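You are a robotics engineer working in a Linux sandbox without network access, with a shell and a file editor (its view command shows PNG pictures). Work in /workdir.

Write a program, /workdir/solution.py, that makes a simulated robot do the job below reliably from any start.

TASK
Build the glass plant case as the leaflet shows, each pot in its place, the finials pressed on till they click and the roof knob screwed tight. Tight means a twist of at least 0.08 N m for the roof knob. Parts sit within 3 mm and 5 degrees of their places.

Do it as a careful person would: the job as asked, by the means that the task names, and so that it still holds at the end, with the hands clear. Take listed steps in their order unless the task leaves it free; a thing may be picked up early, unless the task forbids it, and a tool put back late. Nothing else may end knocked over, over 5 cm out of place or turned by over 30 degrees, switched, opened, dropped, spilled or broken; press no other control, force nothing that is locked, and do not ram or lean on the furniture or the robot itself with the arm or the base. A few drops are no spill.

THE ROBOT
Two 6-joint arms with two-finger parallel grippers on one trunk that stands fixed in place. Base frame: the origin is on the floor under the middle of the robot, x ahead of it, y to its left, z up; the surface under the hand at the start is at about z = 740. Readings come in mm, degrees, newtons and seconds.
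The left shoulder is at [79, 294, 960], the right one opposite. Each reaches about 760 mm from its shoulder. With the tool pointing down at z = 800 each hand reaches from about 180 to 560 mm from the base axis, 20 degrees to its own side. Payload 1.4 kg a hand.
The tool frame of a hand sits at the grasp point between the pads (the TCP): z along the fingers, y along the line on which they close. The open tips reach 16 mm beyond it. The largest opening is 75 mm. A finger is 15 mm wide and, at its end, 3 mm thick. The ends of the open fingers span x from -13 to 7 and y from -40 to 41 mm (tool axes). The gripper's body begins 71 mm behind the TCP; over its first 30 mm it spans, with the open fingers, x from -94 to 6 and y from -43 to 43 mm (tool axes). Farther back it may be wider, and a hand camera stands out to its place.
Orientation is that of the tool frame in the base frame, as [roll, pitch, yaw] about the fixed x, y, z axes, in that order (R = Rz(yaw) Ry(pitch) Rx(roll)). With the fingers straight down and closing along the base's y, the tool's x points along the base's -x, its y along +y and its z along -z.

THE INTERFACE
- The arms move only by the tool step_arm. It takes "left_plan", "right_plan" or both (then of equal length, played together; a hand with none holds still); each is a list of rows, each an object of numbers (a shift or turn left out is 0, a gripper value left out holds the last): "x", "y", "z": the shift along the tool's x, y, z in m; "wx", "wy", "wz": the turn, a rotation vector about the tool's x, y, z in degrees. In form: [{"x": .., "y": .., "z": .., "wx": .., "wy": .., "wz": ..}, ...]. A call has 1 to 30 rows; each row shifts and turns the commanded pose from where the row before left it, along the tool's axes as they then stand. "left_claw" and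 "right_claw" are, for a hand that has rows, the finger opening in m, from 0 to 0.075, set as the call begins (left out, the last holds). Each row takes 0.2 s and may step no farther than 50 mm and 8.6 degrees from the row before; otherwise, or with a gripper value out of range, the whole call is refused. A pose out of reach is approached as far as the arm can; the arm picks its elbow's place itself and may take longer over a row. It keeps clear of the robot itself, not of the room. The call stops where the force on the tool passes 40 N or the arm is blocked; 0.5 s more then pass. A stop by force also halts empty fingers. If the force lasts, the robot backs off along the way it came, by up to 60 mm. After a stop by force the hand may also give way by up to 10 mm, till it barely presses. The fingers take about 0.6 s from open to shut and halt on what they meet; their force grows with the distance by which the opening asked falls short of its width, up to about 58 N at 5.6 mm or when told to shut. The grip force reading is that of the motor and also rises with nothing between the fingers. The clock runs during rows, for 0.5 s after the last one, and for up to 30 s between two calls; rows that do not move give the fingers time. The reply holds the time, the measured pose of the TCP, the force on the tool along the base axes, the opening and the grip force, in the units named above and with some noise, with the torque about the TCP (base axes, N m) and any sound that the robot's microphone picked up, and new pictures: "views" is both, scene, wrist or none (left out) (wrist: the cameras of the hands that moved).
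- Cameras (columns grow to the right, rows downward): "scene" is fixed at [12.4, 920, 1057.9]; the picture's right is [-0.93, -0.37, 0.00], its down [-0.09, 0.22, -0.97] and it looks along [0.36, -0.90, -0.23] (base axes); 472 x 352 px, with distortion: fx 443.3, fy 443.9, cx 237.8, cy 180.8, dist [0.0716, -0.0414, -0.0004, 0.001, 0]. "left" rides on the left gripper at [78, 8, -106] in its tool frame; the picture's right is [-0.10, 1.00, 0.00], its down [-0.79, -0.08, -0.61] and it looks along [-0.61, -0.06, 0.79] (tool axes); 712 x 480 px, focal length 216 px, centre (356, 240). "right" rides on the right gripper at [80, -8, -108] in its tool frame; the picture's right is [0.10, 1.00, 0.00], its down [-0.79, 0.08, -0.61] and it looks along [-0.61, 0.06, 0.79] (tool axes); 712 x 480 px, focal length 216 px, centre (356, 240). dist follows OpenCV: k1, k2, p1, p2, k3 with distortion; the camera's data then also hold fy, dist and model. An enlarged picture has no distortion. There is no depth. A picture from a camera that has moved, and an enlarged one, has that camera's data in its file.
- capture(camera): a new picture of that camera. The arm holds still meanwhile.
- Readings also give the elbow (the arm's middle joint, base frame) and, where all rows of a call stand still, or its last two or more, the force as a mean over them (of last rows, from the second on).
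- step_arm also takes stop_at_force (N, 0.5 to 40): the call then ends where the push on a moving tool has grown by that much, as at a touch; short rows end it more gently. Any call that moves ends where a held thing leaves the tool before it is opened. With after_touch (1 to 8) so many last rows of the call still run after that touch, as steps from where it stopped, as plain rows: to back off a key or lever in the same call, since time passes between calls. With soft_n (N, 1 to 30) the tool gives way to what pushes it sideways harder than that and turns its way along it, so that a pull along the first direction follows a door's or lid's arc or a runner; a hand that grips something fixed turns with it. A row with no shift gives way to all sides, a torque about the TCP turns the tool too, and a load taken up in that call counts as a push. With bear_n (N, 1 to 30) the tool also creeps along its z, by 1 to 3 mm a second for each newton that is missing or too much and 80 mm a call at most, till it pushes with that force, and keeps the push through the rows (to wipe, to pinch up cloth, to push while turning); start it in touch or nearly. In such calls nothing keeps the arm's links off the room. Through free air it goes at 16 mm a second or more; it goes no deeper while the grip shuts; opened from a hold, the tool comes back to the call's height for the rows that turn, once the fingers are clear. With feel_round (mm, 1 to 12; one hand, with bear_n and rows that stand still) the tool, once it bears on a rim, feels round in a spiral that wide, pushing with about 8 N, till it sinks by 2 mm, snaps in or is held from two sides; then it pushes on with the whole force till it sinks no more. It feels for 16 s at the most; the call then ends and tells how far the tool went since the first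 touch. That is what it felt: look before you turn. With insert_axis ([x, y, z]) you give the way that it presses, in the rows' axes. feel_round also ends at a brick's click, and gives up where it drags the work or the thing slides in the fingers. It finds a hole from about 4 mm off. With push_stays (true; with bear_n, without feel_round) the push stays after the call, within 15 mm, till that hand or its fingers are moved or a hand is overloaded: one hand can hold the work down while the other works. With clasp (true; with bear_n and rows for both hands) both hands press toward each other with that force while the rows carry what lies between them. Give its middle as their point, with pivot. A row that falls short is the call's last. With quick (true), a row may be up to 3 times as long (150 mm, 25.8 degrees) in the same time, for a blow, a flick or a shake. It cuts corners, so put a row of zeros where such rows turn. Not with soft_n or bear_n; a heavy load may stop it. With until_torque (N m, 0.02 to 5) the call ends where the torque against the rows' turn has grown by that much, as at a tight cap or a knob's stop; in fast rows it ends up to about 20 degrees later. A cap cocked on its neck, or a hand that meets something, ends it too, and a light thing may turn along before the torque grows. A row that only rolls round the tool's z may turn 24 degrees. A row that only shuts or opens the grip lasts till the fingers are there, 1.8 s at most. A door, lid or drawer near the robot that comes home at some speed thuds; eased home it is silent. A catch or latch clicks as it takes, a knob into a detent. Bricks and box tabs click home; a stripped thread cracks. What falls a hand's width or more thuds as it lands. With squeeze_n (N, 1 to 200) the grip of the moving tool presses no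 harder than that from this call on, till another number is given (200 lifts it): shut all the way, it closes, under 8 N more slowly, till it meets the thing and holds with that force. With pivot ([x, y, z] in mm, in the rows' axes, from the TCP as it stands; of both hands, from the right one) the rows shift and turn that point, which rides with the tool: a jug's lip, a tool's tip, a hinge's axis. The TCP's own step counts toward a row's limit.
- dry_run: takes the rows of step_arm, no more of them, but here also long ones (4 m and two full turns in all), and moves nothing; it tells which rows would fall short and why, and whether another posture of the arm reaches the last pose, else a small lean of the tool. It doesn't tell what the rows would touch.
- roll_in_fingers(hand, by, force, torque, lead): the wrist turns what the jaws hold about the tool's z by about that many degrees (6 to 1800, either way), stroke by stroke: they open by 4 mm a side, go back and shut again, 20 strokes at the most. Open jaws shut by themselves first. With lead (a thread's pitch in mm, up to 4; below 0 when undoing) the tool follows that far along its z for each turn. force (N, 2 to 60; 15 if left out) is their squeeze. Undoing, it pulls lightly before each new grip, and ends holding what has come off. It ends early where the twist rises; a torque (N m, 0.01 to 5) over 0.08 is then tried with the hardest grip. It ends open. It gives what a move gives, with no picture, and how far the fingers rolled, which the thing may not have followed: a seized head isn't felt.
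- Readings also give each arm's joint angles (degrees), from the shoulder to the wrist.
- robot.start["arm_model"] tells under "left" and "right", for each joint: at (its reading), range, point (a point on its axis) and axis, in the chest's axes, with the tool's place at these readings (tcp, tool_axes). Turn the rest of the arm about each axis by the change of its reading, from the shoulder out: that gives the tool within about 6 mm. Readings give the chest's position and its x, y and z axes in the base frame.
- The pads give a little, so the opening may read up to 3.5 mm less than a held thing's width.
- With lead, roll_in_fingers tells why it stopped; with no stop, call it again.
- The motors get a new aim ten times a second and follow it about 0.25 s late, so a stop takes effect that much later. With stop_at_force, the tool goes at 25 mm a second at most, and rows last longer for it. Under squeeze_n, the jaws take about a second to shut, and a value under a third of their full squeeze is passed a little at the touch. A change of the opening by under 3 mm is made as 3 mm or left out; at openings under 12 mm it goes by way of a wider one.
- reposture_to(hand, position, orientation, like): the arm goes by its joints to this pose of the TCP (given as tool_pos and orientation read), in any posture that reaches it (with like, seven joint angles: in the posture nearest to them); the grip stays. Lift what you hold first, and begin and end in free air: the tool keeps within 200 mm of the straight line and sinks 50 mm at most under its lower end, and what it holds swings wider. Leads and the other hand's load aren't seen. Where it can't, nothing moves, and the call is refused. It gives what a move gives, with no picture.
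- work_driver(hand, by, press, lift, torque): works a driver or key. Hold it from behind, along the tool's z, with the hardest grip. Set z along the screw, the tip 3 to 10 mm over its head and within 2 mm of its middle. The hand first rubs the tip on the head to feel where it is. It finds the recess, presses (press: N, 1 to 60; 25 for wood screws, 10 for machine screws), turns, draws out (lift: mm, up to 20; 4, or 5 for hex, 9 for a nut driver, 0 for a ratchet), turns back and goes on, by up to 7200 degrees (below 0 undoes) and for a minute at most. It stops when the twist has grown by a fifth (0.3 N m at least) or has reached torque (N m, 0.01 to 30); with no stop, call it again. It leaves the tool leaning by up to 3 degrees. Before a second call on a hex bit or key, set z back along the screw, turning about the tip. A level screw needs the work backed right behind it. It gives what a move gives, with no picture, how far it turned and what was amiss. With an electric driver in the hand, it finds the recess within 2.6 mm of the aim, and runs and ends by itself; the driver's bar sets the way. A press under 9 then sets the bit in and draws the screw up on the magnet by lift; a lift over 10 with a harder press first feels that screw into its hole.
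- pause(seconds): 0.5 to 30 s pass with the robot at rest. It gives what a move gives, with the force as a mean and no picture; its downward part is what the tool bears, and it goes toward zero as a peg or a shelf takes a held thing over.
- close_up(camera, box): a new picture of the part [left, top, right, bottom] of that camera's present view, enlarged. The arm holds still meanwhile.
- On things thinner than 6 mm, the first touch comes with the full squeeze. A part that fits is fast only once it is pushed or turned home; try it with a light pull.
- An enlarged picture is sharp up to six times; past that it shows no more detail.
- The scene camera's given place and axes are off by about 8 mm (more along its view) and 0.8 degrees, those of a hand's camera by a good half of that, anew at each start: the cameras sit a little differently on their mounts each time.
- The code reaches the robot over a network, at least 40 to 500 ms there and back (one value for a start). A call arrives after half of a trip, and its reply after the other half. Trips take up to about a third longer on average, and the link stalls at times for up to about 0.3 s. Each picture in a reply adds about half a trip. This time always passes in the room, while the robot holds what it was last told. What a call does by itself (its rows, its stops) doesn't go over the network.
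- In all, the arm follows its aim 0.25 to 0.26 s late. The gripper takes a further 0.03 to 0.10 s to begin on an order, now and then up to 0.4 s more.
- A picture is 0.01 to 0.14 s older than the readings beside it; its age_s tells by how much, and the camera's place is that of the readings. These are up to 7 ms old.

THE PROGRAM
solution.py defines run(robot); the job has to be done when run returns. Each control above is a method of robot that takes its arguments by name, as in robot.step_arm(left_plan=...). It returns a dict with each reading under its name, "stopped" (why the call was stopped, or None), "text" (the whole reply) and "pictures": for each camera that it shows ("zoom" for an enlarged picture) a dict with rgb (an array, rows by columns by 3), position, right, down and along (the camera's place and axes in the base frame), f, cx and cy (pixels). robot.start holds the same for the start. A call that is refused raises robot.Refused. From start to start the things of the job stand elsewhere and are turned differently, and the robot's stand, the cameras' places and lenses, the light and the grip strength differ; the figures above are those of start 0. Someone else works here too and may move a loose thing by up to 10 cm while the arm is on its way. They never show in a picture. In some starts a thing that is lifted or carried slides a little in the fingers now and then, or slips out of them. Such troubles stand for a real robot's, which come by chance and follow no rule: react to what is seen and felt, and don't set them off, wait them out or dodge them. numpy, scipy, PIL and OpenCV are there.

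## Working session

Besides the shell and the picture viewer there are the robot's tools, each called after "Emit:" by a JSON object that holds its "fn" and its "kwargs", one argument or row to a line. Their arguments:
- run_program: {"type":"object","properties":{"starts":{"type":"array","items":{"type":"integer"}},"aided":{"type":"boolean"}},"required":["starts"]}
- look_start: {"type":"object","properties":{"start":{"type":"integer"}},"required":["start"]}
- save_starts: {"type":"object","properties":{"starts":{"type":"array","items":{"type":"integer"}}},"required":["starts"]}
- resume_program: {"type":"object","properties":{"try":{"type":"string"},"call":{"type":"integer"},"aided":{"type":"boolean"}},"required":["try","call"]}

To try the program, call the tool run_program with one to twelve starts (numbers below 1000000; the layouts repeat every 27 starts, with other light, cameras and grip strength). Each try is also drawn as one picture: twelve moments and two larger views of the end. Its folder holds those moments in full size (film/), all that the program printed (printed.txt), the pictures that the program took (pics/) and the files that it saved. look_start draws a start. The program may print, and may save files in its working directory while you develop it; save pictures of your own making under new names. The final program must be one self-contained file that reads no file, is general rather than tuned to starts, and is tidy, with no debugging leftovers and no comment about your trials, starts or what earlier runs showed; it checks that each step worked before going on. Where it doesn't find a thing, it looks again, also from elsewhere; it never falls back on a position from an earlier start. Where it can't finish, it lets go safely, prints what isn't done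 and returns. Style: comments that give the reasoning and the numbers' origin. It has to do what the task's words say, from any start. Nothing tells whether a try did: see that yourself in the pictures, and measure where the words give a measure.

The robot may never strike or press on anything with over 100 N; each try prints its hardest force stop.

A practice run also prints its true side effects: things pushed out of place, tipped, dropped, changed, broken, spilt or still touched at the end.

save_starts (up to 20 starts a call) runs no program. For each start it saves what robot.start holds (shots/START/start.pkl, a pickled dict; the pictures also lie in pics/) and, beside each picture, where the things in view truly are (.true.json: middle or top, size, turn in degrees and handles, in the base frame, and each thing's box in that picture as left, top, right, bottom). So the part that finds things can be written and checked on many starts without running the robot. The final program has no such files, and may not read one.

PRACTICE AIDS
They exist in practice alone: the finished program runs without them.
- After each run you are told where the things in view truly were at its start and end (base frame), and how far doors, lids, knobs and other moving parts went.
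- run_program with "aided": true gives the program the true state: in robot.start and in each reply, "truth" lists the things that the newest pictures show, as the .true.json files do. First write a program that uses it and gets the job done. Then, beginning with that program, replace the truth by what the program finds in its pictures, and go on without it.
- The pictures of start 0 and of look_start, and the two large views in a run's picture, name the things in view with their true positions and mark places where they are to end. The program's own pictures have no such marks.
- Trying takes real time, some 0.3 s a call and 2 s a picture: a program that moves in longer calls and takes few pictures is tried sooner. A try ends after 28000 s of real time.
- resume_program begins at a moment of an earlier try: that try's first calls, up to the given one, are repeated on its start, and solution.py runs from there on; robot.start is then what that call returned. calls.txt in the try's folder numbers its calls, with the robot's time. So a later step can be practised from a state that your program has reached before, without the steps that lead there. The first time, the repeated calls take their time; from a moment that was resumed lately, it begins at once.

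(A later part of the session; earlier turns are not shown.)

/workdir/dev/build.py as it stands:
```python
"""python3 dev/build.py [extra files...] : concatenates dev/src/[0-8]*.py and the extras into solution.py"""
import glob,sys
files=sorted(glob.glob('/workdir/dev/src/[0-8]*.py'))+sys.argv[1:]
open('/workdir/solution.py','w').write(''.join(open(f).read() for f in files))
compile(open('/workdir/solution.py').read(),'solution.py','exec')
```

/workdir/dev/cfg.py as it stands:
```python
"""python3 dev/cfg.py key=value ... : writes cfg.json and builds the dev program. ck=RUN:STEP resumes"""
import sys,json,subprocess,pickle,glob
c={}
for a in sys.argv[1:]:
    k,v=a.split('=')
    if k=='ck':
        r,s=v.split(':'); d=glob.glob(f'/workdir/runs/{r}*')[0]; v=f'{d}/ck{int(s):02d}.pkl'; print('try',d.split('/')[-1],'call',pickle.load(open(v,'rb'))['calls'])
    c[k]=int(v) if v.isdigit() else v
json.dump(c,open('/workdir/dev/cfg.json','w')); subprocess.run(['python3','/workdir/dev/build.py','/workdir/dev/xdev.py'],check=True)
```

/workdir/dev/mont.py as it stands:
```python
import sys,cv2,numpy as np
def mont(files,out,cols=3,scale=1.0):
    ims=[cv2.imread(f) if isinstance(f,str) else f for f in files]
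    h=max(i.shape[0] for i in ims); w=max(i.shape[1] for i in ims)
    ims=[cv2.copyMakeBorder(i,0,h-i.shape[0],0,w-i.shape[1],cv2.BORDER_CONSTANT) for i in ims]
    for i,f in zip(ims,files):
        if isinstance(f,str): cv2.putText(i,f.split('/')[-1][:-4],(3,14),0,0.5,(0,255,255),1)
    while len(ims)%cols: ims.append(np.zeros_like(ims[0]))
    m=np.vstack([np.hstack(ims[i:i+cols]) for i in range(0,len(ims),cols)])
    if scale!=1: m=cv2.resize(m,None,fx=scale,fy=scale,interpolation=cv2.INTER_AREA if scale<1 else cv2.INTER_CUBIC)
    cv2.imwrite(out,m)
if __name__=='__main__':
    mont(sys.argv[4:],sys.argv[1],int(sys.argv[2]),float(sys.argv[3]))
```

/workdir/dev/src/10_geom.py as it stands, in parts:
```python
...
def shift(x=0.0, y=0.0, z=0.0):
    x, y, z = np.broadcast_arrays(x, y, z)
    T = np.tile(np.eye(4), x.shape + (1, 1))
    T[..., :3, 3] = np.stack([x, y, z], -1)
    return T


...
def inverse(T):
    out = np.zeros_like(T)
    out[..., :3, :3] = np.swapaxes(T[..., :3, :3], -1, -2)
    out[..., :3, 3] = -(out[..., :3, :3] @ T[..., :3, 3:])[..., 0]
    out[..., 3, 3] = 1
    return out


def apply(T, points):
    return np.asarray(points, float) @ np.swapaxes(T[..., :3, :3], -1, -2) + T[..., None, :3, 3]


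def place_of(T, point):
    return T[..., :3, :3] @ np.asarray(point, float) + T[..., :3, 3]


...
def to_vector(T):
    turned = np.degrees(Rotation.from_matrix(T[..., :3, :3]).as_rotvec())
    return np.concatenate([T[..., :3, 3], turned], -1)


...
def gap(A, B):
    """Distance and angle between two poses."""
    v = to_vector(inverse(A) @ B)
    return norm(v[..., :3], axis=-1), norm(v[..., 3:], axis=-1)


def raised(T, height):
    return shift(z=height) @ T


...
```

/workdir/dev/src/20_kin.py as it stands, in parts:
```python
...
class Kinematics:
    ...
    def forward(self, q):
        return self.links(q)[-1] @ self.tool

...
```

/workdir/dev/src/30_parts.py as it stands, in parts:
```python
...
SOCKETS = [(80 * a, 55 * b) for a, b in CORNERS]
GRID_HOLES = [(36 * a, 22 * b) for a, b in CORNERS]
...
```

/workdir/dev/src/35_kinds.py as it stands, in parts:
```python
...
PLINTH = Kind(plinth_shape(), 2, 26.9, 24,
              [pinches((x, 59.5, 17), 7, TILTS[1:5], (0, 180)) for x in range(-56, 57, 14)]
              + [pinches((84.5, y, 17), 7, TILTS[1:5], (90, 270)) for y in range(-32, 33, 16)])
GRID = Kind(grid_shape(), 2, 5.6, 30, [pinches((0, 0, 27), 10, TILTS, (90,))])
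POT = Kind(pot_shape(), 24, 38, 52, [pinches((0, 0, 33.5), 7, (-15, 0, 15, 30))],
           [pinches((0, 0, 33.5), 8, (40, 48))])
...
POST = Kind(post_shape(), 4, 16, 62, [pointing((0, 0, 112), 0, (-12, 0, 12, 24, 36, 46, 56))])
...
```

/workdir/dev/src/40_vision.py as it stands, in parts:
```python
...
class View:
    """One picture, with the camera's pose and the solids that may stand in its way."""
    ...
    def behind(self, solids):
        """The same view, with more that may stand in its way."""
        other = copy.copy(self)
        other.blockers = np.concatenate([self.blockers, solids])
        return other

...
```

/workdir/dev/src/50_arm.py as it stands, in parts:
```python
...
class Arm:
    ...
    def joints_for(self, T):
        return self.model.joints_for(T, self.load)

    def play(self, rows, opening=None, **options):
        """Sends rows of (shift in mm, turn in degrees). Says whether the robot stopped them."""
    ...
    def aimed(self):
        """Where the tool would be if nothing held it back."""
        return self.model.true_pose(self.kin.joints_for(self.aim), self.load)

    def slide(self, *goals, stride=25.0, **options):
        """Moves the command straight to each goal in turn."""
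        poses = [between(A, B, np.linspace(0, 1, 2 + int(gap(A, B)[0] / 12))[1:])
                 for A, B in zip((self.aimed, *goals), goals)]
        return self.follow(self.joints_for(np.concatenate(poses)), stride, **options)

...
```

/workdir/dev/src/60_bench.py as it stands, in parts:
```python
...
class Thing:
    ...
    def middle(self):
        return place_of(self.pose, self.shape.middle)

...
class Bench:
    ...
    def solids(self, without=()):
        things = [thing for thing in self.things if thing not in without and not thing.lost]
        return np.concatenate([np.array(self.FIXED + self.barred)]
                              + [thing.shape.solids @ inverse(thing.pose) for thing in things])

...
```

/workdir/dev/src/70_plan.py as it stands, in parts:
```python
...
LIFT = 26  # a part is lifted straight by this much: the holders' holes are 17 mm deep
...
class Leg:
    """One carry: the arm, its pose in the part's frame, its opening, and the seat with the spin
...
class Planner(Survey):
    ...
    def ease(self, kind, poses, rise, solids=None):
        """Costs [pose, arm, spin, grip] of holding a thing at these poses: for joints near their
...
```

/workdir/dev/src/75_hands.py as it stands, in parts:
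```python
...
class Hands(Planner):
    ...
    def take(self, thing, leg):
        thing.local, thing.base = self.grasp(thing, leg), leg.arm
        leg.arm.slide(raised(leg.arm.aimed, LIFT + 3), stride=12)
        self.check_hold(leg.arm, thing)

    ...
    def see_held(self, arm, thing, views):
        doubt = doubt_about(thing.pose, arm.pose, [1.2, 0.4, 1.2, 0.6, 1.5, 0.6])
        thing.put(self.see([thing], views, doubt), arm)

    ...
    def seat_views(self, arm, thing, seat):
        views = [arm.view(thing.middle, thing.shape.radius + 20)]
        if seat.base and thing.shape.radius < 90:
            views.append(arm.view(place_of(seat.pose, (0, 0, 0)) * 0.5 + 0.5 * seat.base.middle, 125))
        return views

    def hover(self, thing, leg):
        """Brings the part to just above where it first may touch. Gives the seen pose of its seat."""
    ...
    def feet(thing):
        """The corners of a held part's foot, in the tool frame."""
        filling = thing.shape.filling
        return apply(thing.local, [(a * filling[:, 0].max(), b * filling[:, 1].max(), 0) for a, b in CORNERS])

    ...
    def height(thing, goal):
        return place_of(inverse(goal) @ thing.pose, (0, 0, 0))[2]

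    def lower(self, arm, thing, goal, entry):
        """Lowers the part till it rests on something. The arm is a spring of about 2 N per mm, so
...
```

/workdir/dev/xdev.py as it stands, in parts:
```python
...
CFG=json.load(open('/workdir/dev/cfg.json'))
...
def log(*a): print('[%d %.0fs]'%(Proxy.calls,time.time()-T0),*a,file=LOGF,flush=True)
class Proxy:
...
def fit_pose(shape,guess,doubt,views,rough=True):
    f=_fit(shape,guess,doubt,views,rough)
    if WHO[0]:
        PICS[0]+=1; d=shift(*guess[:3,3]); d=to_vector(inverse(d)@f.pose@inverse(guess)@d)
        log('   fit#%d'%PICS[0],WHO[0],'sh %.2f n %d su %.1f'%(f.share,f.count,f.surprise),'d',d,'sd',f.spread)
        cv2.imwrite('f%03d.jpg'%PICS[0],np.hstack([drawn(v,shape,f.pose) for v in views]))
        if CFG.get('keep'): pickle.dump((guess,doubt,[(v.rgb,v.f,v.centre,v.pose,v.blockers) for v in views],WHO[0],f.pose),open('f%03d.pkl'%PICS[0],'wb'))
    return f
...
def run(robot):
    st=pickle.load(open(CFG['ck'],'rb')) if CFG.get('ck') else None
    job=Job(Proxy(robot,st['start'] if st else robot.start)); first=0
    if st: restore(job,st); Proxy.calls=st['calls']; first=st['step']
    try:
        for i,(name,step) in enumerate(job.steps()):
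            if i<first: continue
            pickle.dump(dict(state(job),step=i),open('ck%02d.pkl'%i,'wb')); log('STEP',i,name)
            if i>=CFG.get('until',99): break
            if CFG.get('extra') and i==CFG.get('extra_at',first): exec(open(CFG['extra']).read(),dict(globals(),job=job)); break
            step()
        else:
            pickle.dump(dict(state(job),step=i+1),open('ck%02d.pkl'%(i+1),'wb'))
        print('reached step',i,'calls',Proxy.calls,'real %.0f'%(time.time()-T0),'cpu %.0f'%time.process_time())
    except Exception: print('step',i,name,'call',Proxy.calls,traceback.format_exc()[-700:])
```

```bash
cd /workdir && ls runs | tail -20 && ls runs/016*/ | head -40 && tail -120 runs/016*/trace.txt | cut -c1-190
```

```text
011_start12
011_start3
012_start26
012_start3
012_start9
013_start0
013_start1
013_start10
013_start11
013_start13
013_start14
013_start2
013_start4
013_start5
013_start6
013_start7
013_start8
014_start0
015_start0
016_start0
calls.txt
ck03.pkl
ck04.pkl
ck05.pkl
ck06.pkl
ck07.pkl
ck08.pkl
ck09.pkl
ck10.pkl
ck11.pkl
f001.jpg
f001.pkl
f002.jpg
f002.pkl
f003.jpg
f003.pkl
f004.jpg
f004.pkl
f005.jpg
f005.pkl
f006.jpg
f006.pkl
f007.jpg
f007.pkl
f008.jpg
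f008.pkl
f009.jpg
f009.pkl
f010.jpg
f010.pkl
f011.jpg
f011.pkl
f012.jpg
f012.pkl
f013.jpg
f013.pkl
f014.jpg
f014.pkl
f015.jpg
f015.pkl
[238 169s]       mv 15 at [ 313.51 -358.89  906.35] lag [-1.02  1.68 -0.79] rot 0.2 F [-2.3  1.6 -1.8] w 29.9
[239 170s]    fit#13 post sh 0.94 n 218 su 2.0 d [ 1.61 -1.69  3.35 -0.39 -0.   -0.16] sd [0.35 0.1  0.46 0.06 0.38 0.38]
[240 172s]       mv 6 at [ 351.4  -362.58  860.25] lag [-1.08  1.39 -0.11] rot 0.3 F [-0.7 -0.4  1.7] w 29.9
[241 173s]       mv 2 at [ 351.9  -362.69  860.05] lag [-1.33  2.27 -0.37] rot 0.4 F [-2.3  0.7  0.8] w 29.9
[242 174s]       mv 2 at [ 352.7  -363.1   859.55] lag [-0.93  2.76 -1.08] rot 0.6 F [-1.4 -0.1  0.4] w 29.9
[243 176s]       mv 1 at [ 353.48 -363.61  859.67] lag [-0.15  2.25 -0.96] rot 0.3 F [-0.1 -0.8  2.3] w 15.1
[244 178s]       mv 5 at [ 352.68 -365.63  888.76] lag [-0.92  0.22 -0.87] rot 0.4 F [ 1.3  0.7 -2. ] w 15.1
[245 182s]       mv 19 at [442.62 116.31 886.53] lag [-2.08 -1.44 -0.74] rot 0.4 F [-3.8 -1.8 -1.2] w 15.1
[247 186s]    fit#14 post(held) sh 0.77 n 327 su 2.2 d [ 0.62 -1.17 -0.48  0.52 -0.22 -0.53] sd [0.23 0.08 0.19 0.06 0.34 0.33]
[247 186s]    fit#15 plinth sh 0.64 n 317 su 3.4 d [ 2.32 -0.2   2.89  0.27  0.56  0.76] sd [0.09 0.13 0.19 0.1  0.12 0.09]
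[248 188s]       mv 3 at [446.03 119.97 881.26] lag [-1.18 -0.3   0.19] rot 0.7 F [-2.6 -2.4 -1.6] w 15.1
[249 189s]       mv 2 at [446.22 120.02 878.95] lag [-1.79 -0.46 -2.01] rot 0.4 F [-0.7 -0.2 -0.8] w 15.1
[250 190s]       mv 2 at [446.32 120.24 880.15] lag [-2.37 -0.42 -2.31] rot 0.3 F [-1.8 -0.6 -1.8] w 15.1
[251 192s]       mv 2 at [447.73 121.55 882.05] lag [-1.57  0.88 -1.07] rot 0.2 F [-2.7 -2.2 -1.1] w 15.1
[252 193s]       mv 2 at [447.73 121.55 882.05] lag [-1.19  1.78 -0.4 ] rot 0.3 F [-1.  -0.2 -0.3] w 15.1
[253 195s]       mv 2 at [446.95 120.08 881.52] lag [-1.6   1.2  -0.26] rot 0.4 F [-5.8 -5.4 -2.6] w 15.1
[254 197s]       mv 3 at [448.15 119.54 873.03] lag [-0.38  0.68  0.23] rot 0.4 F [1.6 2.8 0.1] w 15.1
[255 199s]       mv 3 at [447.66 119.91 863.21] lag [-0.86  1.06 -0.62] rot 0.4 F [-1.6 -2.2 -0.9] w 15.1
[256 201s]       mv 3 at [446.86 120.07 859.21] lag [-1.64  1.23  3.66] rot 0.5 F [2.2 1.4 6.3] w 15.1
[257 203s]       mv 3 at [445.95 120.36 858.41] lag [-2.54  1.53  5.83] rot 0.5 F [ 1.  -0.6  8.6] w 15.1
[258 204s]       mv 2 at [445.55 120.57 859.31] lag [-0.39  0.23  1.87] rot 0.1 F [-1.5 -3.8  3.8] w 15.1
[259 206s]       mv 9 at [446.78  84.1  908.26] lag [-0.1  -0.47 -1.54] rot 0.3 F [ 1.   2.7 -0.3] w 24.5
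[259 206s] STEP 8 the posts
[259 206s]  leg post right from [ 397. -366.  857.] lean 24 to [443.   8. 859.] lean 24 plinth
[260 208s]       mv 13 at [ 351.31 -364.82  916.49] lag [-0.82  2.28 -3.26] rot 0.1 F [ 1.8 -0.3 -0.3] w 24.5
[261 209s]   look [ 420. -368.  751.]
[261 209s]     judge post stand 0.72 [ 424.21 -369.07  738.84] None
[262 210s]       mv 6 at [ 375.51 -364.23  912.6 ] lag [-0.63  1.3  -1.04] rot 0.3 F [ 4.1 -0.1  0.3] w 30.2
[263 211s]    fit#16 post sh 0.95 n 220 su 2.8 d [-3.41 -0.57  3.2  -0.35 -0.21  0.04] sd [0.33 0.1  0.6  0.06 0.26 0.37]
[264 213s]       mv 5 at [ 397.04 -363.72  859.83] lag [-0.43  3.48 -0.38] rot 0.3 F [-2.2 -0.9 -0.3] w 30.2
[265 214s]       mv 2 at [ 397.77 -367.25  860.58] lag [0.02 2.39 0.1 ] rot 0.2 F [ 2.2 -0.3 -1.2] w 30.2
[266 216s]       mv 1 at [ 397.57 -367.25  860.18] lag [-0.18  2.39 -0.3 ] rot 0.2 F [-0.8  1.  -0.2] w 15.1
[267 219s]       mv 5 at [ 395.97 -368.45  888.84] lag [-1.75  1.18 -0.64] rot 0.3 F [ 0.4  0.8 -2.3] w 15.1
[268 225s]       mv 14 at [441.81   7.91 886.28] lag [-1.3   0.26 -2.13] rot 0.4 F [-2.5 -3.3 -0.7] w 15.1
[270 228s]    fit#17 post(held) sh 0.95 n 393 su 0.8 d [ 0.23 -0.47  0.39 -0.21 -0.31  0.29] sd [0.2  0.07 0.22 0.05 0.22 0.3 ]
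[270 228s]    fit#18 plinth sh 0.78 n 754 su 2.4 d [ 2.49 -2.25  0.65  0.23 -0.23  0.44] sd [0.09 0.1  0.14 0.09 0.08 0.06]
[271 230s]       mv 3 at [443.81   6.55 877.32] lag [-2.12  0.93 -2.43] rot 0.2 F [-0.4 -0.1  0.2] w 15.1
[272 232s]       mv 2 at [446.     6.13 879.03] lag [-1.41  1.17 -2.42] rot 0.2 F [-2.7 -1.9 -1.2] w 15.1
[273 235s]       mv 3 at [445.6    5.74 871.13] lag [-1.78  0.79 -1.35] rot 0.3 F [0.3 0.  0. ] w 15.1
[274 237s]       mv 3 at [445.42   6.74 863.1 ] lag [-1.94  1.81 -0.41] rot 0.4 F [-0.4  0.   0.2] w 15.1
[275 240s]       mv 4 at [446.01   5.57 859.04] lag [-1.34  0.65  4.79] rot 0.3 F [ 1.3  2.1 10.3] w 15.1
[276 242s]       mv 2 at [444.52   6.91 859.82] lag [-1.48  1.35  1.76] rot 0.2 F [-1.  -0.7  1.6] w 15.1
[277 246s]       mv 9 at [417.89   6.55 913.21] lag [-1.32 -0.16 -3.24] rot 0.3 F [-0.4 -0.6 -1.3] w 24.5
[277 246s] STEP 9 the posts
[277 246s]  leg post right from [ 447. -371.  857.] lean 24 to [285. 120. 859.] lean 24 plinth
[278 249s]       mv 11 at [ 354.22 -355.22  917.55] lag [-1.62  0.77 -1.38] rot 0.2 F [1.9 0.1 0.8] w 24.5
[279 250s]   look [ 424. -369.  751.]
[279 250s]     judge post stand 0.86 [ 423.94 -368.46  741.1 ] None
[280 251s]       mv 4 at [ 420.29 -365.62  912.42] lag [-1.35  2.64 -1.24] rot 0.5 F [-2.6  1.5 -0.4] w 30.2
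[281 252s]    fit#19 post sh 0.96 n 222 su 2.3 d [ 0.15 -1.75  3.14 -0.46 -1.27 -0.95] sd [0.4  0.1  0.62 0.06 0.27 0.37]
[282 255s]       mv 6 at [ 442.82 -368.96  858.74] lag [-1.65  1.77 -1.38] rot 0.4 F [-1.6 -0.8  0.3] w 30.2
[283 256s]       mv 2 at [ 444.59 -370.17  859.18] lag [-1.01  1.79 -1.91] rot 0.3 F [-1.4  0.9 -0.1] w 30.2
[284 258s]       mv 1 at [ 444.59 -370.17  859.29] lag [-1.01  1.79 -1.81] rot 0.2 F [0.  0.3 0.9] w 15.1
[285 261s]       mv 5 at [ 443.8  -371.77  888.05] lag [-1.78  0.19 -2.05] rot 0.3 F [-0.4  0.9 -2.2] w 15.1
[286 269s]       mv 20 at [284.13 119.78 883.98] lag [-0.6  -0.59 -3.13] rot 0.5 F [-2.1 -2.1 -0.5] w 15.1
[288 272s]    fit#20 post(held) sh 0.80 n 323 su 1.8 d [-0.35 -1.93 -0.95 -1.41  0.1   0.59] sd [0.26 0.08 0.22 0.05 0.24 0.35]
[288 272s]    fit#21 plinth sh 0.68 n 500 su 1.5 d [ 0.94  1.6  -0.47  0.26  0.23  0.29] sd [0.07 0.09 0.14 0.07 0.09 0.05]
[289 274s]       mv 3 at [284.03 119.91 876.55] lag [-1.99 -0.3  -2.63] rot 0.7 F [2.  4.5 2.6] w 15.1
[290 276s]       mv 2 at [286.02 119.58 877.91] lag [-1.39 -0.81 -3.13] rot 0.5 F [ 2.1  3.3 -0.7] w 15.1
[291 278s]       mv 2 at [286.42 120.91 880.2 ] lag [-0.99  0.07 -1.74] rot 0.3 F [-0.6 -1.2 -1.6] w 15.1
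[292 280s]       mv 2 at [286.22 120.92 880.49] lag [-0.9   0.57 -0.75] rot 0.3 F [ 0.1  0.2 -1. ] w 15.1
[293 282s]       mv 2 at [285.12 120.32 879.38] lag [-1.86  0.46 -0.95] rot 0.4 F [ 1.   1.7 -0.1] w 15.1
[294 284s]       mv 2 at [286.13 119.99 878.69] lag [-1.48  0.22 -1.51] rot 0.3 F [ 0.6  1.1 -0.6] w 15.1
[295 286s]       mv 3 at [286.05 119.06 869.7 ] lag [-1.55 -0.69 -1.52] rot 0.4 F [-0.4 -0.2  0.8] w 15.1
[296 288s]       mv 3 at [285.87 119.13 860.29] lag [-1.71 -0.6  -1.95] rot 0.4 F [-0.2  1.1  0. ] w 15.1
[297 291s]       mv 3 at [285.78 119.19 857.69] lag [-1.79 -0.52  4.01] rot 0.3 F [1.1 0.6 9.9] w 15.1
[298 294s]       mv 3 at [285.78 119.36 857.12] lag [-1.78 -0.32  6.41] rot 0.3 F [-0.1 -1.4 14.8] w 15.1
[299 296s]       mv 2 at [284.87 120.09 858.02] lag [-0.89  0.75  1.88] rot 0.1 F [ 0.2 -1.1  8.1] w 15.1
[300 301s]       mv 9 at [284.73  92.08 911.3 ] lag [ 0.34 -0.39 -2.25] rot 0.2 F [-1.7 -1.6 -1.6] w 24.5
[300 301s] STEP 10 the posts
[300 301s]  leg post right from [ 493. -373.  857.] lean 12 to [283.  10. 859.] lean 12 plinth
[301 303s]       mv 15 at [ 397.78 -361.72  928.17] lag [-2.71  2.27 -3.08] rot 0.3 F [ 2.5  0.1 -0.3] w 24.5
[302 305s]   look [ 424. -368.  751.]
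[302 305s]     judge post stand 0.86 [ 422.73 -368.84  740.  ] None
[303 307s]       mv 4 at [ 477.33 -370.94  918.39] lag [-1.45  1.63  0.72] rot 0.2 F [-5.2  0.2 -1. ] w 30.2
[304 308s]    fit#22 post sh 0.95 n 220 su 2.5 d [-1.41  0.94  3.43 -0.33 -0.17  0.66] sd [0.32 0.1  0.73 0.06 0.2  0.38]
[305 310s]       mv 5 at [ 488.63 -371.15  858.85] lag [-1.27  0.71 -1.6 ] rot 0.3 F [-0.6  0.2  1.7] w 30.2
[306 311s]       mv 2 at [ 490.74 -371.56  860.33] lag [-0.05  0.8  -1.24] rot 0.1 F [-0.9  0.1  0.4] w 30.2
[307 312s]       mv 1 at [ 490.84 -371.56  860.34] lag [ 0.05  0.8  -1.23] rot 0.2 F [-0.3 -0.2  2.1] w 15.5
[308 314s]       mv 5 at [ 491.05 -372.26  888.53] lag [ 0.28  0.1  -2.06] rot 0.1 F [-1.1  0.2 -1.9] w 15.5
[309 319s]       mv 18 at [282.83  12.14 889.27] lag [-0.03  0.99  1.35] rot 0.5 F [ 0.1  0.5 -1.1] w 15.5
[311 321s]    fit#23 post(held) sh 0.79 n 304 su 2.2 d [ 0.08  0.57 -0.92 -0.08 -0.2   1.05] sd [0.21 0.07 0.33 0.05 0.16 0.29]
[311 322s]    fit#24 plinth sh 0.74 n 1335 su 1.7 d [ 1.01  1.23 -0.39  0.08  0.31  0.18] sd [0.05 0.07 0.1  0.06 0.05 0.03]
[312 325s]       mv 3 at [285.56  11.67 880.89] lag [0.56 0.42 1.09] rot 0.2 F [-0.3  0.  -0.3] w 15.5
[313 326s]       mv 2 at [283.96  10.66 878.49] lag [-0.64 -0.29 -0.56] rot 0.3 F [ 0.9  2.1 -0.3] w 15.5
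[314 328s]       mv 2 at [284.56  11.16 879.  ] lag [-0.77 -0.2  -0.97] rot 0.4 F [-1.7 -0.3 -0.9] w 15.5
[315 329s]       mv 3 at [284.67  11.61 875.71] lag [-0.65  0.27  4.72] rot 0.5 F [ 1.   1.5 13.9] w 15.5
[316 332s]       mv 4 at [285.35  11.54 885.49] lag [ 0.35  0.29 -3.31] rot 0.2 F [ 0.3  0.7 -1.9] w 15.5
[317 334s]       mv 2 at [283.64  10.06 885.6 ] lag [ 0.45 -0.38 -3.25] rot 0.4 F [ 1.9  1.9 -0.5] w 15.5
[319 337s]    fit#25 post(held) sh 0.83 n 324 su 0.8 d [-0.18  0.18 -0.38 -0.13  0.08  0.34] sd [0.22 0.07 0.33 0.04 0.16 0.28]
[319 337s]    fit#26 plinth sh 0.74 n 1317 su 1.6 d [ 0.91  1.47 -0.18  0.09  0.29  0.16] sd [0.05 0.07 0.1  0.06 0.05 0.03]
[320 339s]       mv 3 at [284.06  11.28 879.68] lag [-0.83  0.24 -0.69] rot 0.4 F [-0.4 -0.8  0.4] w 15.5
[321 341s]       mv 2 at [284.46  11.27 879.79] lag [-1.01  0.4  -1.06] rot 0.5 F [-0.7 -1.3 -1.2] w 15.1
[322 343s]       mv 3 at [283.87  11.01 875.5 ] lag [-1.59  0.16  3.63] rot 0.2 F [ 1.   1.6 12.8] w 15.1
[323 346s]       mv 3 at [282.85   9.48 873.66] lag [-2.59 -1.35 10.77] rot 0.2 F [-2.  -1.2 26.4] w 15.1
[324 350s]       mv 4 at [283.94  11.99 887.28] lag [-0.95  0.95 -2.09] rot 0.1 F [-1.1 -1.2 -0.6] w 15.1
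[325 353s]       mv 2 at [282.32   9.09 887.02] lag [-0.89 -0.91 -2.21] rot 0.4 F [-1.7 -2.  -1.9] w 15.1
[327 356s]    fit#27 post(held) sh 0.86 n 328 su 0.4 d [-0.48 -0.08 -0.01 -0.08  0.26 -0.02] sd [0.22 0.07 0.33 0.04 0.17 0.28]
[327 356s]    fit#28 plinth sh 0.74 n 1288 su 1.6 d [ 0.16  2.11 -0.21  0.08  0.29  0.31] sd [0.06 0.08 0.1  0.06 0.05 0.04]
[328 358s]       mv 3 at [282.65  11.4  880.01] lag [-1.58 -0.04 -0.36] rot 0.1 F [ 0.  -0.9 -0.5] w 15.1
[329 360s]       mv 2 at [282.95  11.19 879.41] lag [-2.38 -0.27 -1.21] rot 0.3 F [-1.7 -1.5  0. ] w 15.1
[330 362s]       mv 2 at [284.36  11.87 879.21] lag [-1.86  0.24 -2.09] rot 0.4 F [-1.9 -3.4 -0.7] w 15.1
[331 365s]       mv 3 at [284.97  11.51 875.81] lag [-1.23 -0.1   3.5 ] rot 0.5 F [ 0.   1.5 11.1] w 15.1
[332 368s]       mv 3 at [283.96  10.28 873.84] lag [-2.23 -1.3  10.51] rot 0.4 F [-0.9 -1.1 25.9] w 15.1
[333 371s]       mv 4 at [282.43  11.41 887.31] lag [-1.8  -0.03 -2.06] rot 0.1 F [ 0.7 -0.9 -2.3] w 15.1
[334 372s]       mv 2 at [281.42   9.61 887.01] lag [-1.76 -0.32 -2.23] rot 0.5 F [ 1.5  2.3 -1.2] w 15.1
[336 375s]    fit#29 post(held) sh 0.83 n 318 su 0.2 d [-0.11  0.11  0.02  0.02  0.07 -0.1 ] sd [0.23 0.07 0.33 0.04 0.17 0.27]
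[336 375s]    fit#30 plinth sh 0.73 n 1266 su 1.3 d [ 0.44  1.81 -0.34  0.12  0.2   0.26] sd [0.06 0.08 0.1  0.06 0.06 0.04]
[337 377s]       mv 3 at [283.25  11.59 879.61] lag [-1.01  0.51 -0.45] rot 0.3 F [-0.2 -0.1 -0.4] w 15.1
[338 379s]       mv 2 at [283.75  10.66 878.74] lag [-1.21 -0.05 -1.64] rot 0.3 F [ 2.   2.7 -0.7] w 15.1
[339 381s]       mv 2 at [283.75  11.07 879.44] lag [-1.56  0.08 -1.87] rot 0.3 F [-0.7 -0.7 -0.7] w 15.1
[340 383s]       mv 2 at [283.75  11.17 879.53] lag [-1.91  0.18 -2.21] rot 0.4 F [-0.3 -0.2 -0.9] w 15.1
[341 384s]       mv 2 at [283.94  11.27 879.66] lag [-2.07  0.36 -2.45] rot 0.1 F [1.3 0.6 0.1] w 15.1
[342 387s]       mv 3 at [282.66  10.07 871.25] lag [-3.34 -0.82 -1.88] rot 0.4 F [-0.7 -1.1  0.4] w 15.1
[343 389s]       mv 3 at [283.08   9.75 863.25] lag [-2.9  -1.12 -0.9 ] rot 0.5 F [-0.2 -0.5  1.7] w 15.1
[344 392s]       mv 4 at [283.18   8.68 858.78] lag [-2.79 -2.17  4.22] rot 0.5 F [-0.9 -1.2 13.4] w 15.1
[345 394s]       mv 3 at [282.58   9.28 858.26] lag [-3.37 -1.54  6.68] rot 0.5 F [ 0.  -0.2 18.2] w 15.1
[346 397s]       mv 2 at [281.88   9.71 859.27] lag [-0.69  0.45  2.  ] rot 0.3 F [1.6 0.8 9.2] w 15.1
[347 401s]       mv 9 at [280.54  -2.35 917.72] lag [-0.61  1.04 -2.17] rot 0.2 F [-0.3  0.  -0.6] w 24.5
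[347 401s] STEP 11 the panes
```

View /workdir/start0/pics/000_scene.png

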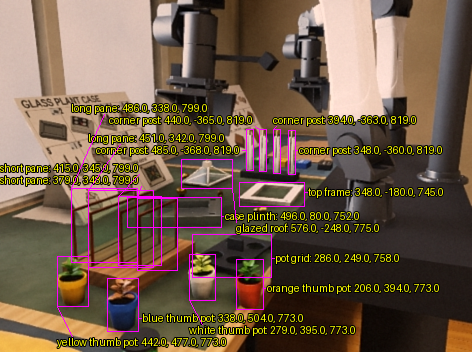

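```bash
cd /workdir && cat dev/lib.py && cat > dev/t_fit.py <<'E'
from lib import *
import pickle,sys
def load(run,n):
    import glob
    guess,doubt,vs,who,pose=pickle.load(open(glob.glob(f'/workdir/runs/{run}*')[0]+f'/f{n:03d}.pkl','rb'))
    views=[View(dict(rgb=r,f=f,cx=c[0]+.5,cy=c[1]+.5),p,b) for r,f,c,p,b in vs]
    return guess,doubt,views,who,pose
if __name__=='__main__':
  for n in (15,18,21,24,26,28,30):
    guess,doubt,views,who,pose=load('016',n)
    hp=load('016',n-1)[4]
    k=np.argmin([norm(place_of(pose,(x,y,24))-hp[:3,3]) for x,y in SOCKETS]); s=(*SOCKETS[k],24)
    print(n,'post foot',hp[:3,3],'socket',place_of(pose,s))
    pots=[POT.shape.opaque@inverse(guess@shift(x,y,6)) for x,y in GRID_HOLES]+[GRID.shape.opaque@inverse(guess@shift(z=6))]
    vs=[v.behind(np.concatenate(pots)) for v in views]
    for name,use in (('both',vs),('v0',vs[:1]),('v1',vs[1:])):
        f=fit_pose(PLINTH.shape,guess,doubt,use); print('   plinth only',name,'%.2f %d'%(f.share,f.count),place_of(f.pose,s),f.spread)
    near=copy.copy(PLINTH.shape); near.edges=near.edges[norm(near.edges[:,:3]-s,axis=1)<45]
    f=fit_pose(near,f.pose,doubt*0.5,vs,rough=False); print('   near','%.2f %d'%(f.share,f.count),place_of(f.pose,s),f.spread)
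E
cd dev && python3 t_fit.py
```

```text
import os,glob
os.environ.setdefault('OMP_NUM_THREADS','1'); os.environ.setdefault('OPENBLAS_NUM_THREADS','1')
import pickle,sys,time
sys.path.insert(0,'/workdir/dev')
for f in sorted(glob.glob('/workdir/dev/src/[0-8]*.py')): exec(compile(open(f).read(),f,'exec'))
from mont import mont
np.set_printoptions(precision=2,suppress=True,linewidth=200)
15 post foot [443.55 116.88 775.42] socket [446.54 118.42 766.36]
   plinth only both 0.98 204 [446.54 118.96 765.65] [0.12 0.24 0.33 0.19 0.17 0.13]
   plinth only v0 0.98 90 [446.52 119.06 765.52] [0.16 0.4  0.58 0.26 0.2  0.16]
   plinth only v1 0.98 113 [446.5  118.82 765.79] [0.17 0.3  0.39 0.23 0.2  0.17]
   near 0.96 90 [446.56 118.81 765.87] [0.2  0.48 0.59 0.15 0.16 0.22]
18 post foot [441.04   7.78 774.75] socket [445.66   5.95 764.73]
   plinth only both 0.80 219 [445.1    6.29 765.35] [0.18 0.13 0.31 0.18 0.21 0.12]
   plinth only v0 0.79 101 [445.21   6.29 765.18] [0.24 0.19 0.42 0.22 0.25 0.17]
   plinth only v1 0.81 118 [445.14   6.29 765.21] [0.24 0.18 0.37 0.22 0.24 0.16]
   near 1.00 102 [445.13   6.32 765.36] [0.38 0.24 0.6  0.15 0.14 0.2 ]
21 post foot [284.22 118.93 772.1 ] socket [285.47 121.46 764.1 ]
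   plinth only both 0.80 202 [285.62 121.86 763.96] [0.09 0.19 0.33 0.22 0.18 0.12]
   plinth only v0 0.78 91 [285.63 121.93 763.85] [0.14 0.34 0.59 0.26 0.22 0.15]
   plinth only v1 0.81 112 [285.6  121.93 763.8 ] [0.12 0.22 0.36 0.25 0.21 0.15]
   near 0.96 92 [285.62 121.81 764.07] [0.19 0.42 0.61 0.14 0.15 0.21]
24 post foot [283.38  13.31 776.25] socket [284.17  11.33 763.97]
   plinth only both 0.83 486 [284.06  11.63 763.31] [0.08 0.11 0.18 0.08 0.12 0.05]
   plinth only v0 0.82 237 [284.03  11.62 763.3 ] [0.12 0.16 0.27 0.12 0.17 0.08]
   plinth only v1 0.85 250 [284.07  11.66 763.26] [0.1  0.13 0.23 0.1  0.15 0.07]
   near 0.96 132 [284.1   11.56 763.54] [0.19 0.29 0.61 0.14 0.15 0.17]
26 post foot [283.31  12.2  772.54] socket [284.05  11.6  764.15]
   plinth only both 0.82 464 [283.91  11.97 763.32] [0.08 0.11 0.19 0.08 0.13 0.06]
   plinth only v0 0.81 226 [283.85  11.91 763.37] [0.12 0.17 0.27 0.12 0.17 0.08]
   plinth only v1 0.83 238 [283.95  11.98 763.36] [0.1  0.14 0.24 0.1  0.16 0.07]
   near 0.93 125 [283.96  11.87 763.62] [0.19 0.3  0.61 0.14 0.15 0.17]
28 post foot [281.39  11.3  773.92] socket [283.43  12.04 764.12]
   plinth only both 0.81 476 [283.33  12.43 763.29] [0.08 0.12 0.19 0.08 0.13 0.06]
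   plinth only v0 0.81 234 [283.27  12.4  763.33] [0.12 0.17 0.27 0.12 0.17 0.08]
   plinth only v1 0.81 231 [283.33  12.39 763.37] [0.11 0.14 0.24 0.1  0.15 0.07]
   near 0.94 130 [283.38  12.29 763.73] [0.19 0.3  0.6  0.14 0.15 0.17]
30 post foot [280.7   11.91 773.57] socket [283.63  11.8  763.83]
   plinth only both 0.83 460 [283.56  12.14 763.12] [0.09 0.12 0.19 0.08 0.13 0.06]
   plinth only v0 0.83 227 [283.55  12.09 763.21] [0.13 0.17 0.28 0.12 0.17 0.08]
   plinth only v1 0.82 233 [283.57  12.14 763.15] [0.11 0.14 0.24 0.1  0.15 0.07]
   near 0.95 126 [283.56  12.03 763.45] [0.2  0.31 0.61 0.14 0.15 0.18]
```

View /workdir/runs/016_start0/f024.jpg

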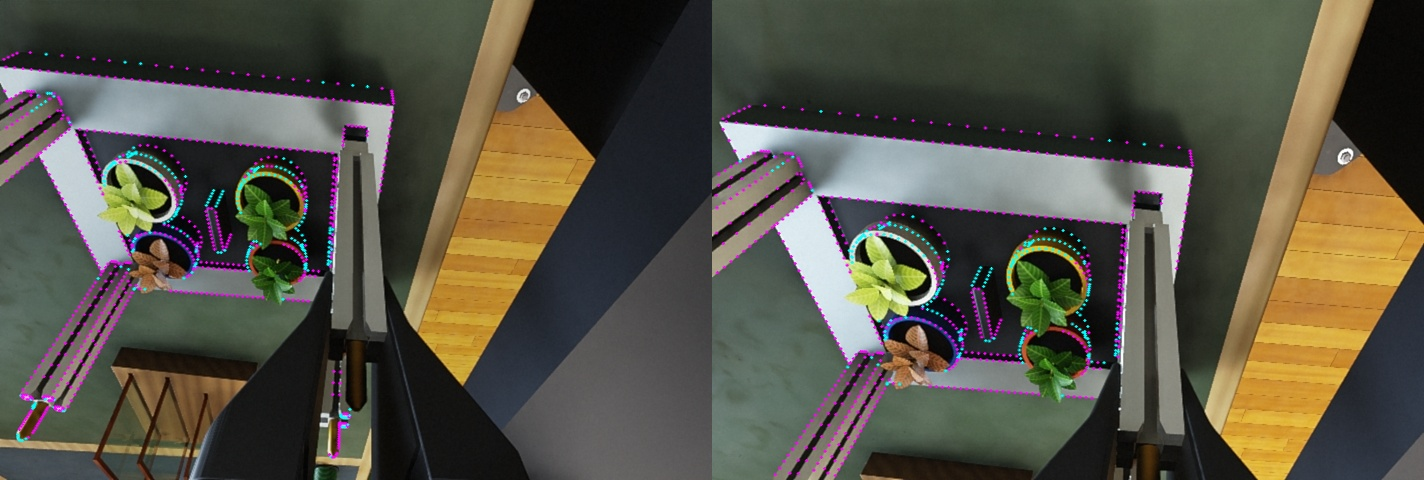

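```bash
cd /workdir && python3 - <<'E'
import re
s=open('dev/xdev.py').read()
s=s.replace("st=pickle.load(open(CFG['ck'],'rb')) if CFG.get('ck') else None","st=pickle.load(open(CFG['ck'],'rb')) if CFG.get('ck') and robot.start['clock']>0 else None\n    if not st: CFG.update(until=CFG.get('fresh',CFG.get('until',99)),extra=None)\n    log('begin',time.strftime('%H:%M:%S'))")
open('dev/xdev.py','w').write(s)
E
cat > dev/e1.py <<'E'
arm=job.arms[1]
log(list(Proxy.last.keys()) if hasattr(Proxy,'last') else '')
thing=min(job.posts,key=lambda p:norm(p.middle[:2]-(283,10)))
seat=min(job.sockets,key=lambda s:norm(s.pose[:3,3]-thing.pose[:3,3]))
here=job.ease(POST,thing.pose,LIFT,job.solids([thing]))[0][1]
k,g=np.unravel_index(here.argmin(),here.shape)
leg=Leg(arm,POST.spins[k]@POST.grips[g],30,seat,inverse(seat.pose)@thing.pose)
job.take(thing,leg)
log(list(Proxy.last.keys())); log(Proxy.last['text'])
goal=job.hover(thing,leg)
tool=raised(goal,20)@inverse(thing.local); feet=job.feet(thing)
def miss(): return (apply(arm.pose,feet)-apply(tool,feet)).mean(0), gap(arm.pose,tool)[1]
def cycle(aim,e=0.7,stride=5):
    q=arm.joints_for(aim); up=arm.joints_for(raised(aim,7))
    up[[0,4,5]]+=np.array([0.6,-1,1.5])*e
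    P=arm.kin.forward(np.array([up,up]+[up+(q-up)*t for t in (0.4,0.75,1,1)]))
    arm.play(to_vector(inverse(np.concatenate([arm.aim[None],P[:-1]]))@P))
    return q
for e in (0.7,0):
    aim=tool.copy()
    for i in range(7):
        q=cycle(aim,e)
        log('cycle',e,i,*miss(),'dq',arm.q-q)
        if i>=2: aim=aim@inverse(arm.pose)@tool
# feel round from 2.5 mm off
for off in ((2.5,0),(0,-2.5)):
    arm.slide(raised(tool,3)); arm.slide(shift(*off,0)@tool); log('off',*miss())
    h=job.lower(arm,thing,goal,17); log('height',h)
    before=arm.aim.copy()
    r=arm.play([np.zeros(6)]*2,bear_n=10,feel_round=4,insert_axis=[float(v) for v in -arm.pose[2,:3]])
    log(Proxy.last['text']); log('height',job.height(thing,goal),*miss(),'clock',Proxy.last['clock'])
    arm.aim=arm.kin.forward(arm.q)
    arm.slide(raised(tool,3),stride=12); log('lag after',arm.pose[:3,3]-arm.aimed[:3,3])
    views=job.seat_views(arm,thing,seat); job.see_held(arm,thing,views)
    tool=raised(goal,20)@inverse(thing.local); feet=job.feet(thing)
E
python3 dev/cfg.py ck=016:11 moves=1 extra=/workdir/dev/e1.py fresh=2
```

```text
try 016_start0 call 347
```

Emit:
{"fn": "resume_program", "kwargs": {
  "try": "016_start0",
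  "call": 347
}}

```text
start 0: the program ran to its end; ended at 760 s after 42 calls; force stops 0; side effects: case post3 is still touched; picture: runs/017_start0/film.png
truly, at the start (base frame, mm): case plinth middle [496.0, 80.0, 752.0], turned 24.0 degrees; pot grid middle [286.0, 249.0, 758.0], turned -98.0 degrees; orange thumb pot middle [206.0, 394.0, 773.0], turned 180.0 degrees; blue thumb pot middle [338.0, 504.0, 773.0], turned 42.0 degrees; yellow thumb pot middle [442.0, 477.0, 773.0], turned -97.0 degrees; white thumb pot middle [279.0, 395.0, 773.0], turned 50.0 degrees; corner post middle [348.0, -360.0, 819.0], turned -93.0 degrees; corner post middle [394.0, -363.0, 819.0], turned -93.0 degrees; corner post middle [440.0, -365.0, 819.0], turned -93.0 degrees; corner post middle [485.0, -368.0, 819.0], turned -93.0 degrees; short pane middle [379.0, 348.0, 799.0], turned -95.0 degrees; short pane middle [415.0, 345.0, 799.0], turned -95.0 degrees; long pane middle [451.0, 342.0, 799.0], turned -95.0 degrees; long pane middle [486.0, 338.0, 799.0], turned -95.0 degrees; top frame middle [348.0, -180.0, 745.0], turned -87.0 degrees; glazed roof middle [576.0, -248.0, 775.0], turned 85.0 degrees
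truly, at the end (base frame, mm): case plinth middle [357.0, 66.0, 752.0], turned 0.0 degrees; pot grid middle [356.0, 66.0, 764.0], turned -180.0 degrees; orange thumb pot middle [319.0, 87.0, 779.0], turned 44.0 degrees; blue thumb pot middle [393.0, 88.0, 779.0], turned 119.0 degrees; yellow thumb pot middle [321.0, 43.0, 779.0], turned 27.0 degrees; white thumb pot middle [393.0, 43.0, 779.0], turned -81.0 degrees; corner post middle [437.0, 121.0, 821.0], turned 0.0 degrees; corner post middle [437.0, 11.0, 821.0], turned -90.0 degrees; corner post middle [277.0, 122.0, 821.0], turned 0.0 degrees; corner post middle [276.0, 13.0, 836.0], turned 1.0 degrees; short pane middle [379.0, 348.0, 799.0], turned -95.0 degrees; short pane middle [415.0, 345.0, 799.0], turned -95.0 degrees; long pane middle [451.0, 342.0, 799.0], turned -95.0 degrees; long pane middle [486.0, 338.0, 799.0], turned -95.0 degrees; top frame middle [348.0, -180.0, 745.0], turned -87.0 degrees; glazed roof middle [576.0, -248.0, 775.0], turned 85.0 degrees
reached step 11 calls 389 real 513 cpu 2
```

Emit:
{"fn": "run_program", "kwargs": {
  "starts": [15]
}}

```text
start 15: the program ran to its end; ended at 147 s after 69 calls; force stops 0; side effects: none; picture: runs/018_start15/film.png
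truly, at the start (base frame, mm): case plinth middle [422.0, -113.0, 752.0], turned -96.0 degrees; pot grid middle [367.0, 92.0, 758.0], turned 169.0 degrees; orange thumb pot middle [379.0, 247.0, 773.0], turned 76.0 degrees; blue thumb pot middle [411.0, 385.0, 773.0], turned -116.0 degrees; yellow thumb pot middle [432.0, 306.0, 773.0], turned 84.0 degrees; white thumb pot middle [710.0, 173.0, 773.0], turned -107.0 degrees; corner post middle [468.0, -485.0, 819.0], turned -90.0 degrees; corner post middle [514.0, -485.0, 819.0], turned -90.0 degrees; corner post middle [560.0, -485.0, 819.0], turned -90.0 degrees; corner post middle [606.0, -485.0, 819.0], turned -90.0 degrees; short pane middle [491.0, 141.0, 799.0], turned -83.0 degrees; short pane middle [527.0, 145.0, 799.0], turned -83.0 degrees; long pane middle [563.0, 150.0, 799.0], turned -83.0 degrees; long pane middle [598.0, 154.0, 799.0], turned -83.0 degrees; top frame middle [379.0, -340.0, 745.0], turned -95.0 degrees; glazed roof middle [554.0, -313.0, 775.0], turned 94.0 degrees
truly, at the end (base frame, mm): case plinth middle [422.0, -113.0, 752.0], turned -96.0 degrees; pot grid middle [367.0, 92.0, 758.0], turned 169.0 degrees; orange thumb pot middle [379.0, 247.0, 773.0], turned 76.0 degrees; blue thumb pot middle [411.0, 385.0, 773.0], turned -116.0 degrees; yellow thumb pot middle [432.0, 306.0, 773.0], turned 84.0 degrees; white thumb pot middle [710.0, 173.0, 773.0], turned -107.0 degrees; corner post middle [468.0, -485.0, 819.0], turned -90.0 degrees; corner post middle [514.0, -485.0, 819.0], turned -90.0 degrees; corner post middle [560.0, -485.0, 819.0], turned -90.0 degrees; corner post middle [606.0, -485.0, 819.0], turned -90.0 degrees; short pane middle [491.0, 141.0, 799.0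], turned -83.0 degrees; short pane middle [527.0, 145.0, 799.0], turned -83.0 degrees; long pane middle [563.0, 150.0, 799.0], turned -83.0 degrees; long pane middle [598.0, 154.0, 799.0], turned -83.0 degrees; top frame middle [379.0, -340.0, 745.0], turned -95.0 degrees; glazed roof middle [554.0, -313.0, 775.0], turned 94.0 degrees
step 1 bringing the plinth within reach call 69 Traceback (most recent call last):
  File "solution.py", line 2030, in run
    step()
    ~~~~^^
  File "solution.py", line 1901, in site_plinth
    self.clear_way(plinth, leg.seat.pose)
    ~~~~~~~~~~~~~~^^^^^^^^^^^^^^^^^^^^^^^
  File "solution.py", line 1893, in clear_way
    self.carry(other, None)
    ~~~~~~~~~~^^^^^^^^^^^^^
  File "solution.py", line 1880, in carry
    leg = self.plan(thing, seat, DETOUR * (1 + attempt))
  File "solution.py", line 1998, in g
    try: r=f(self,*a,**k)
           ~^^^^^^^^^^^^^
  File "solution.py", line 1647, in plan
    raise Trouble("no hand can carry the %s" % thing.name)
<run_path>.Trouble: no hand can carry the grid
```

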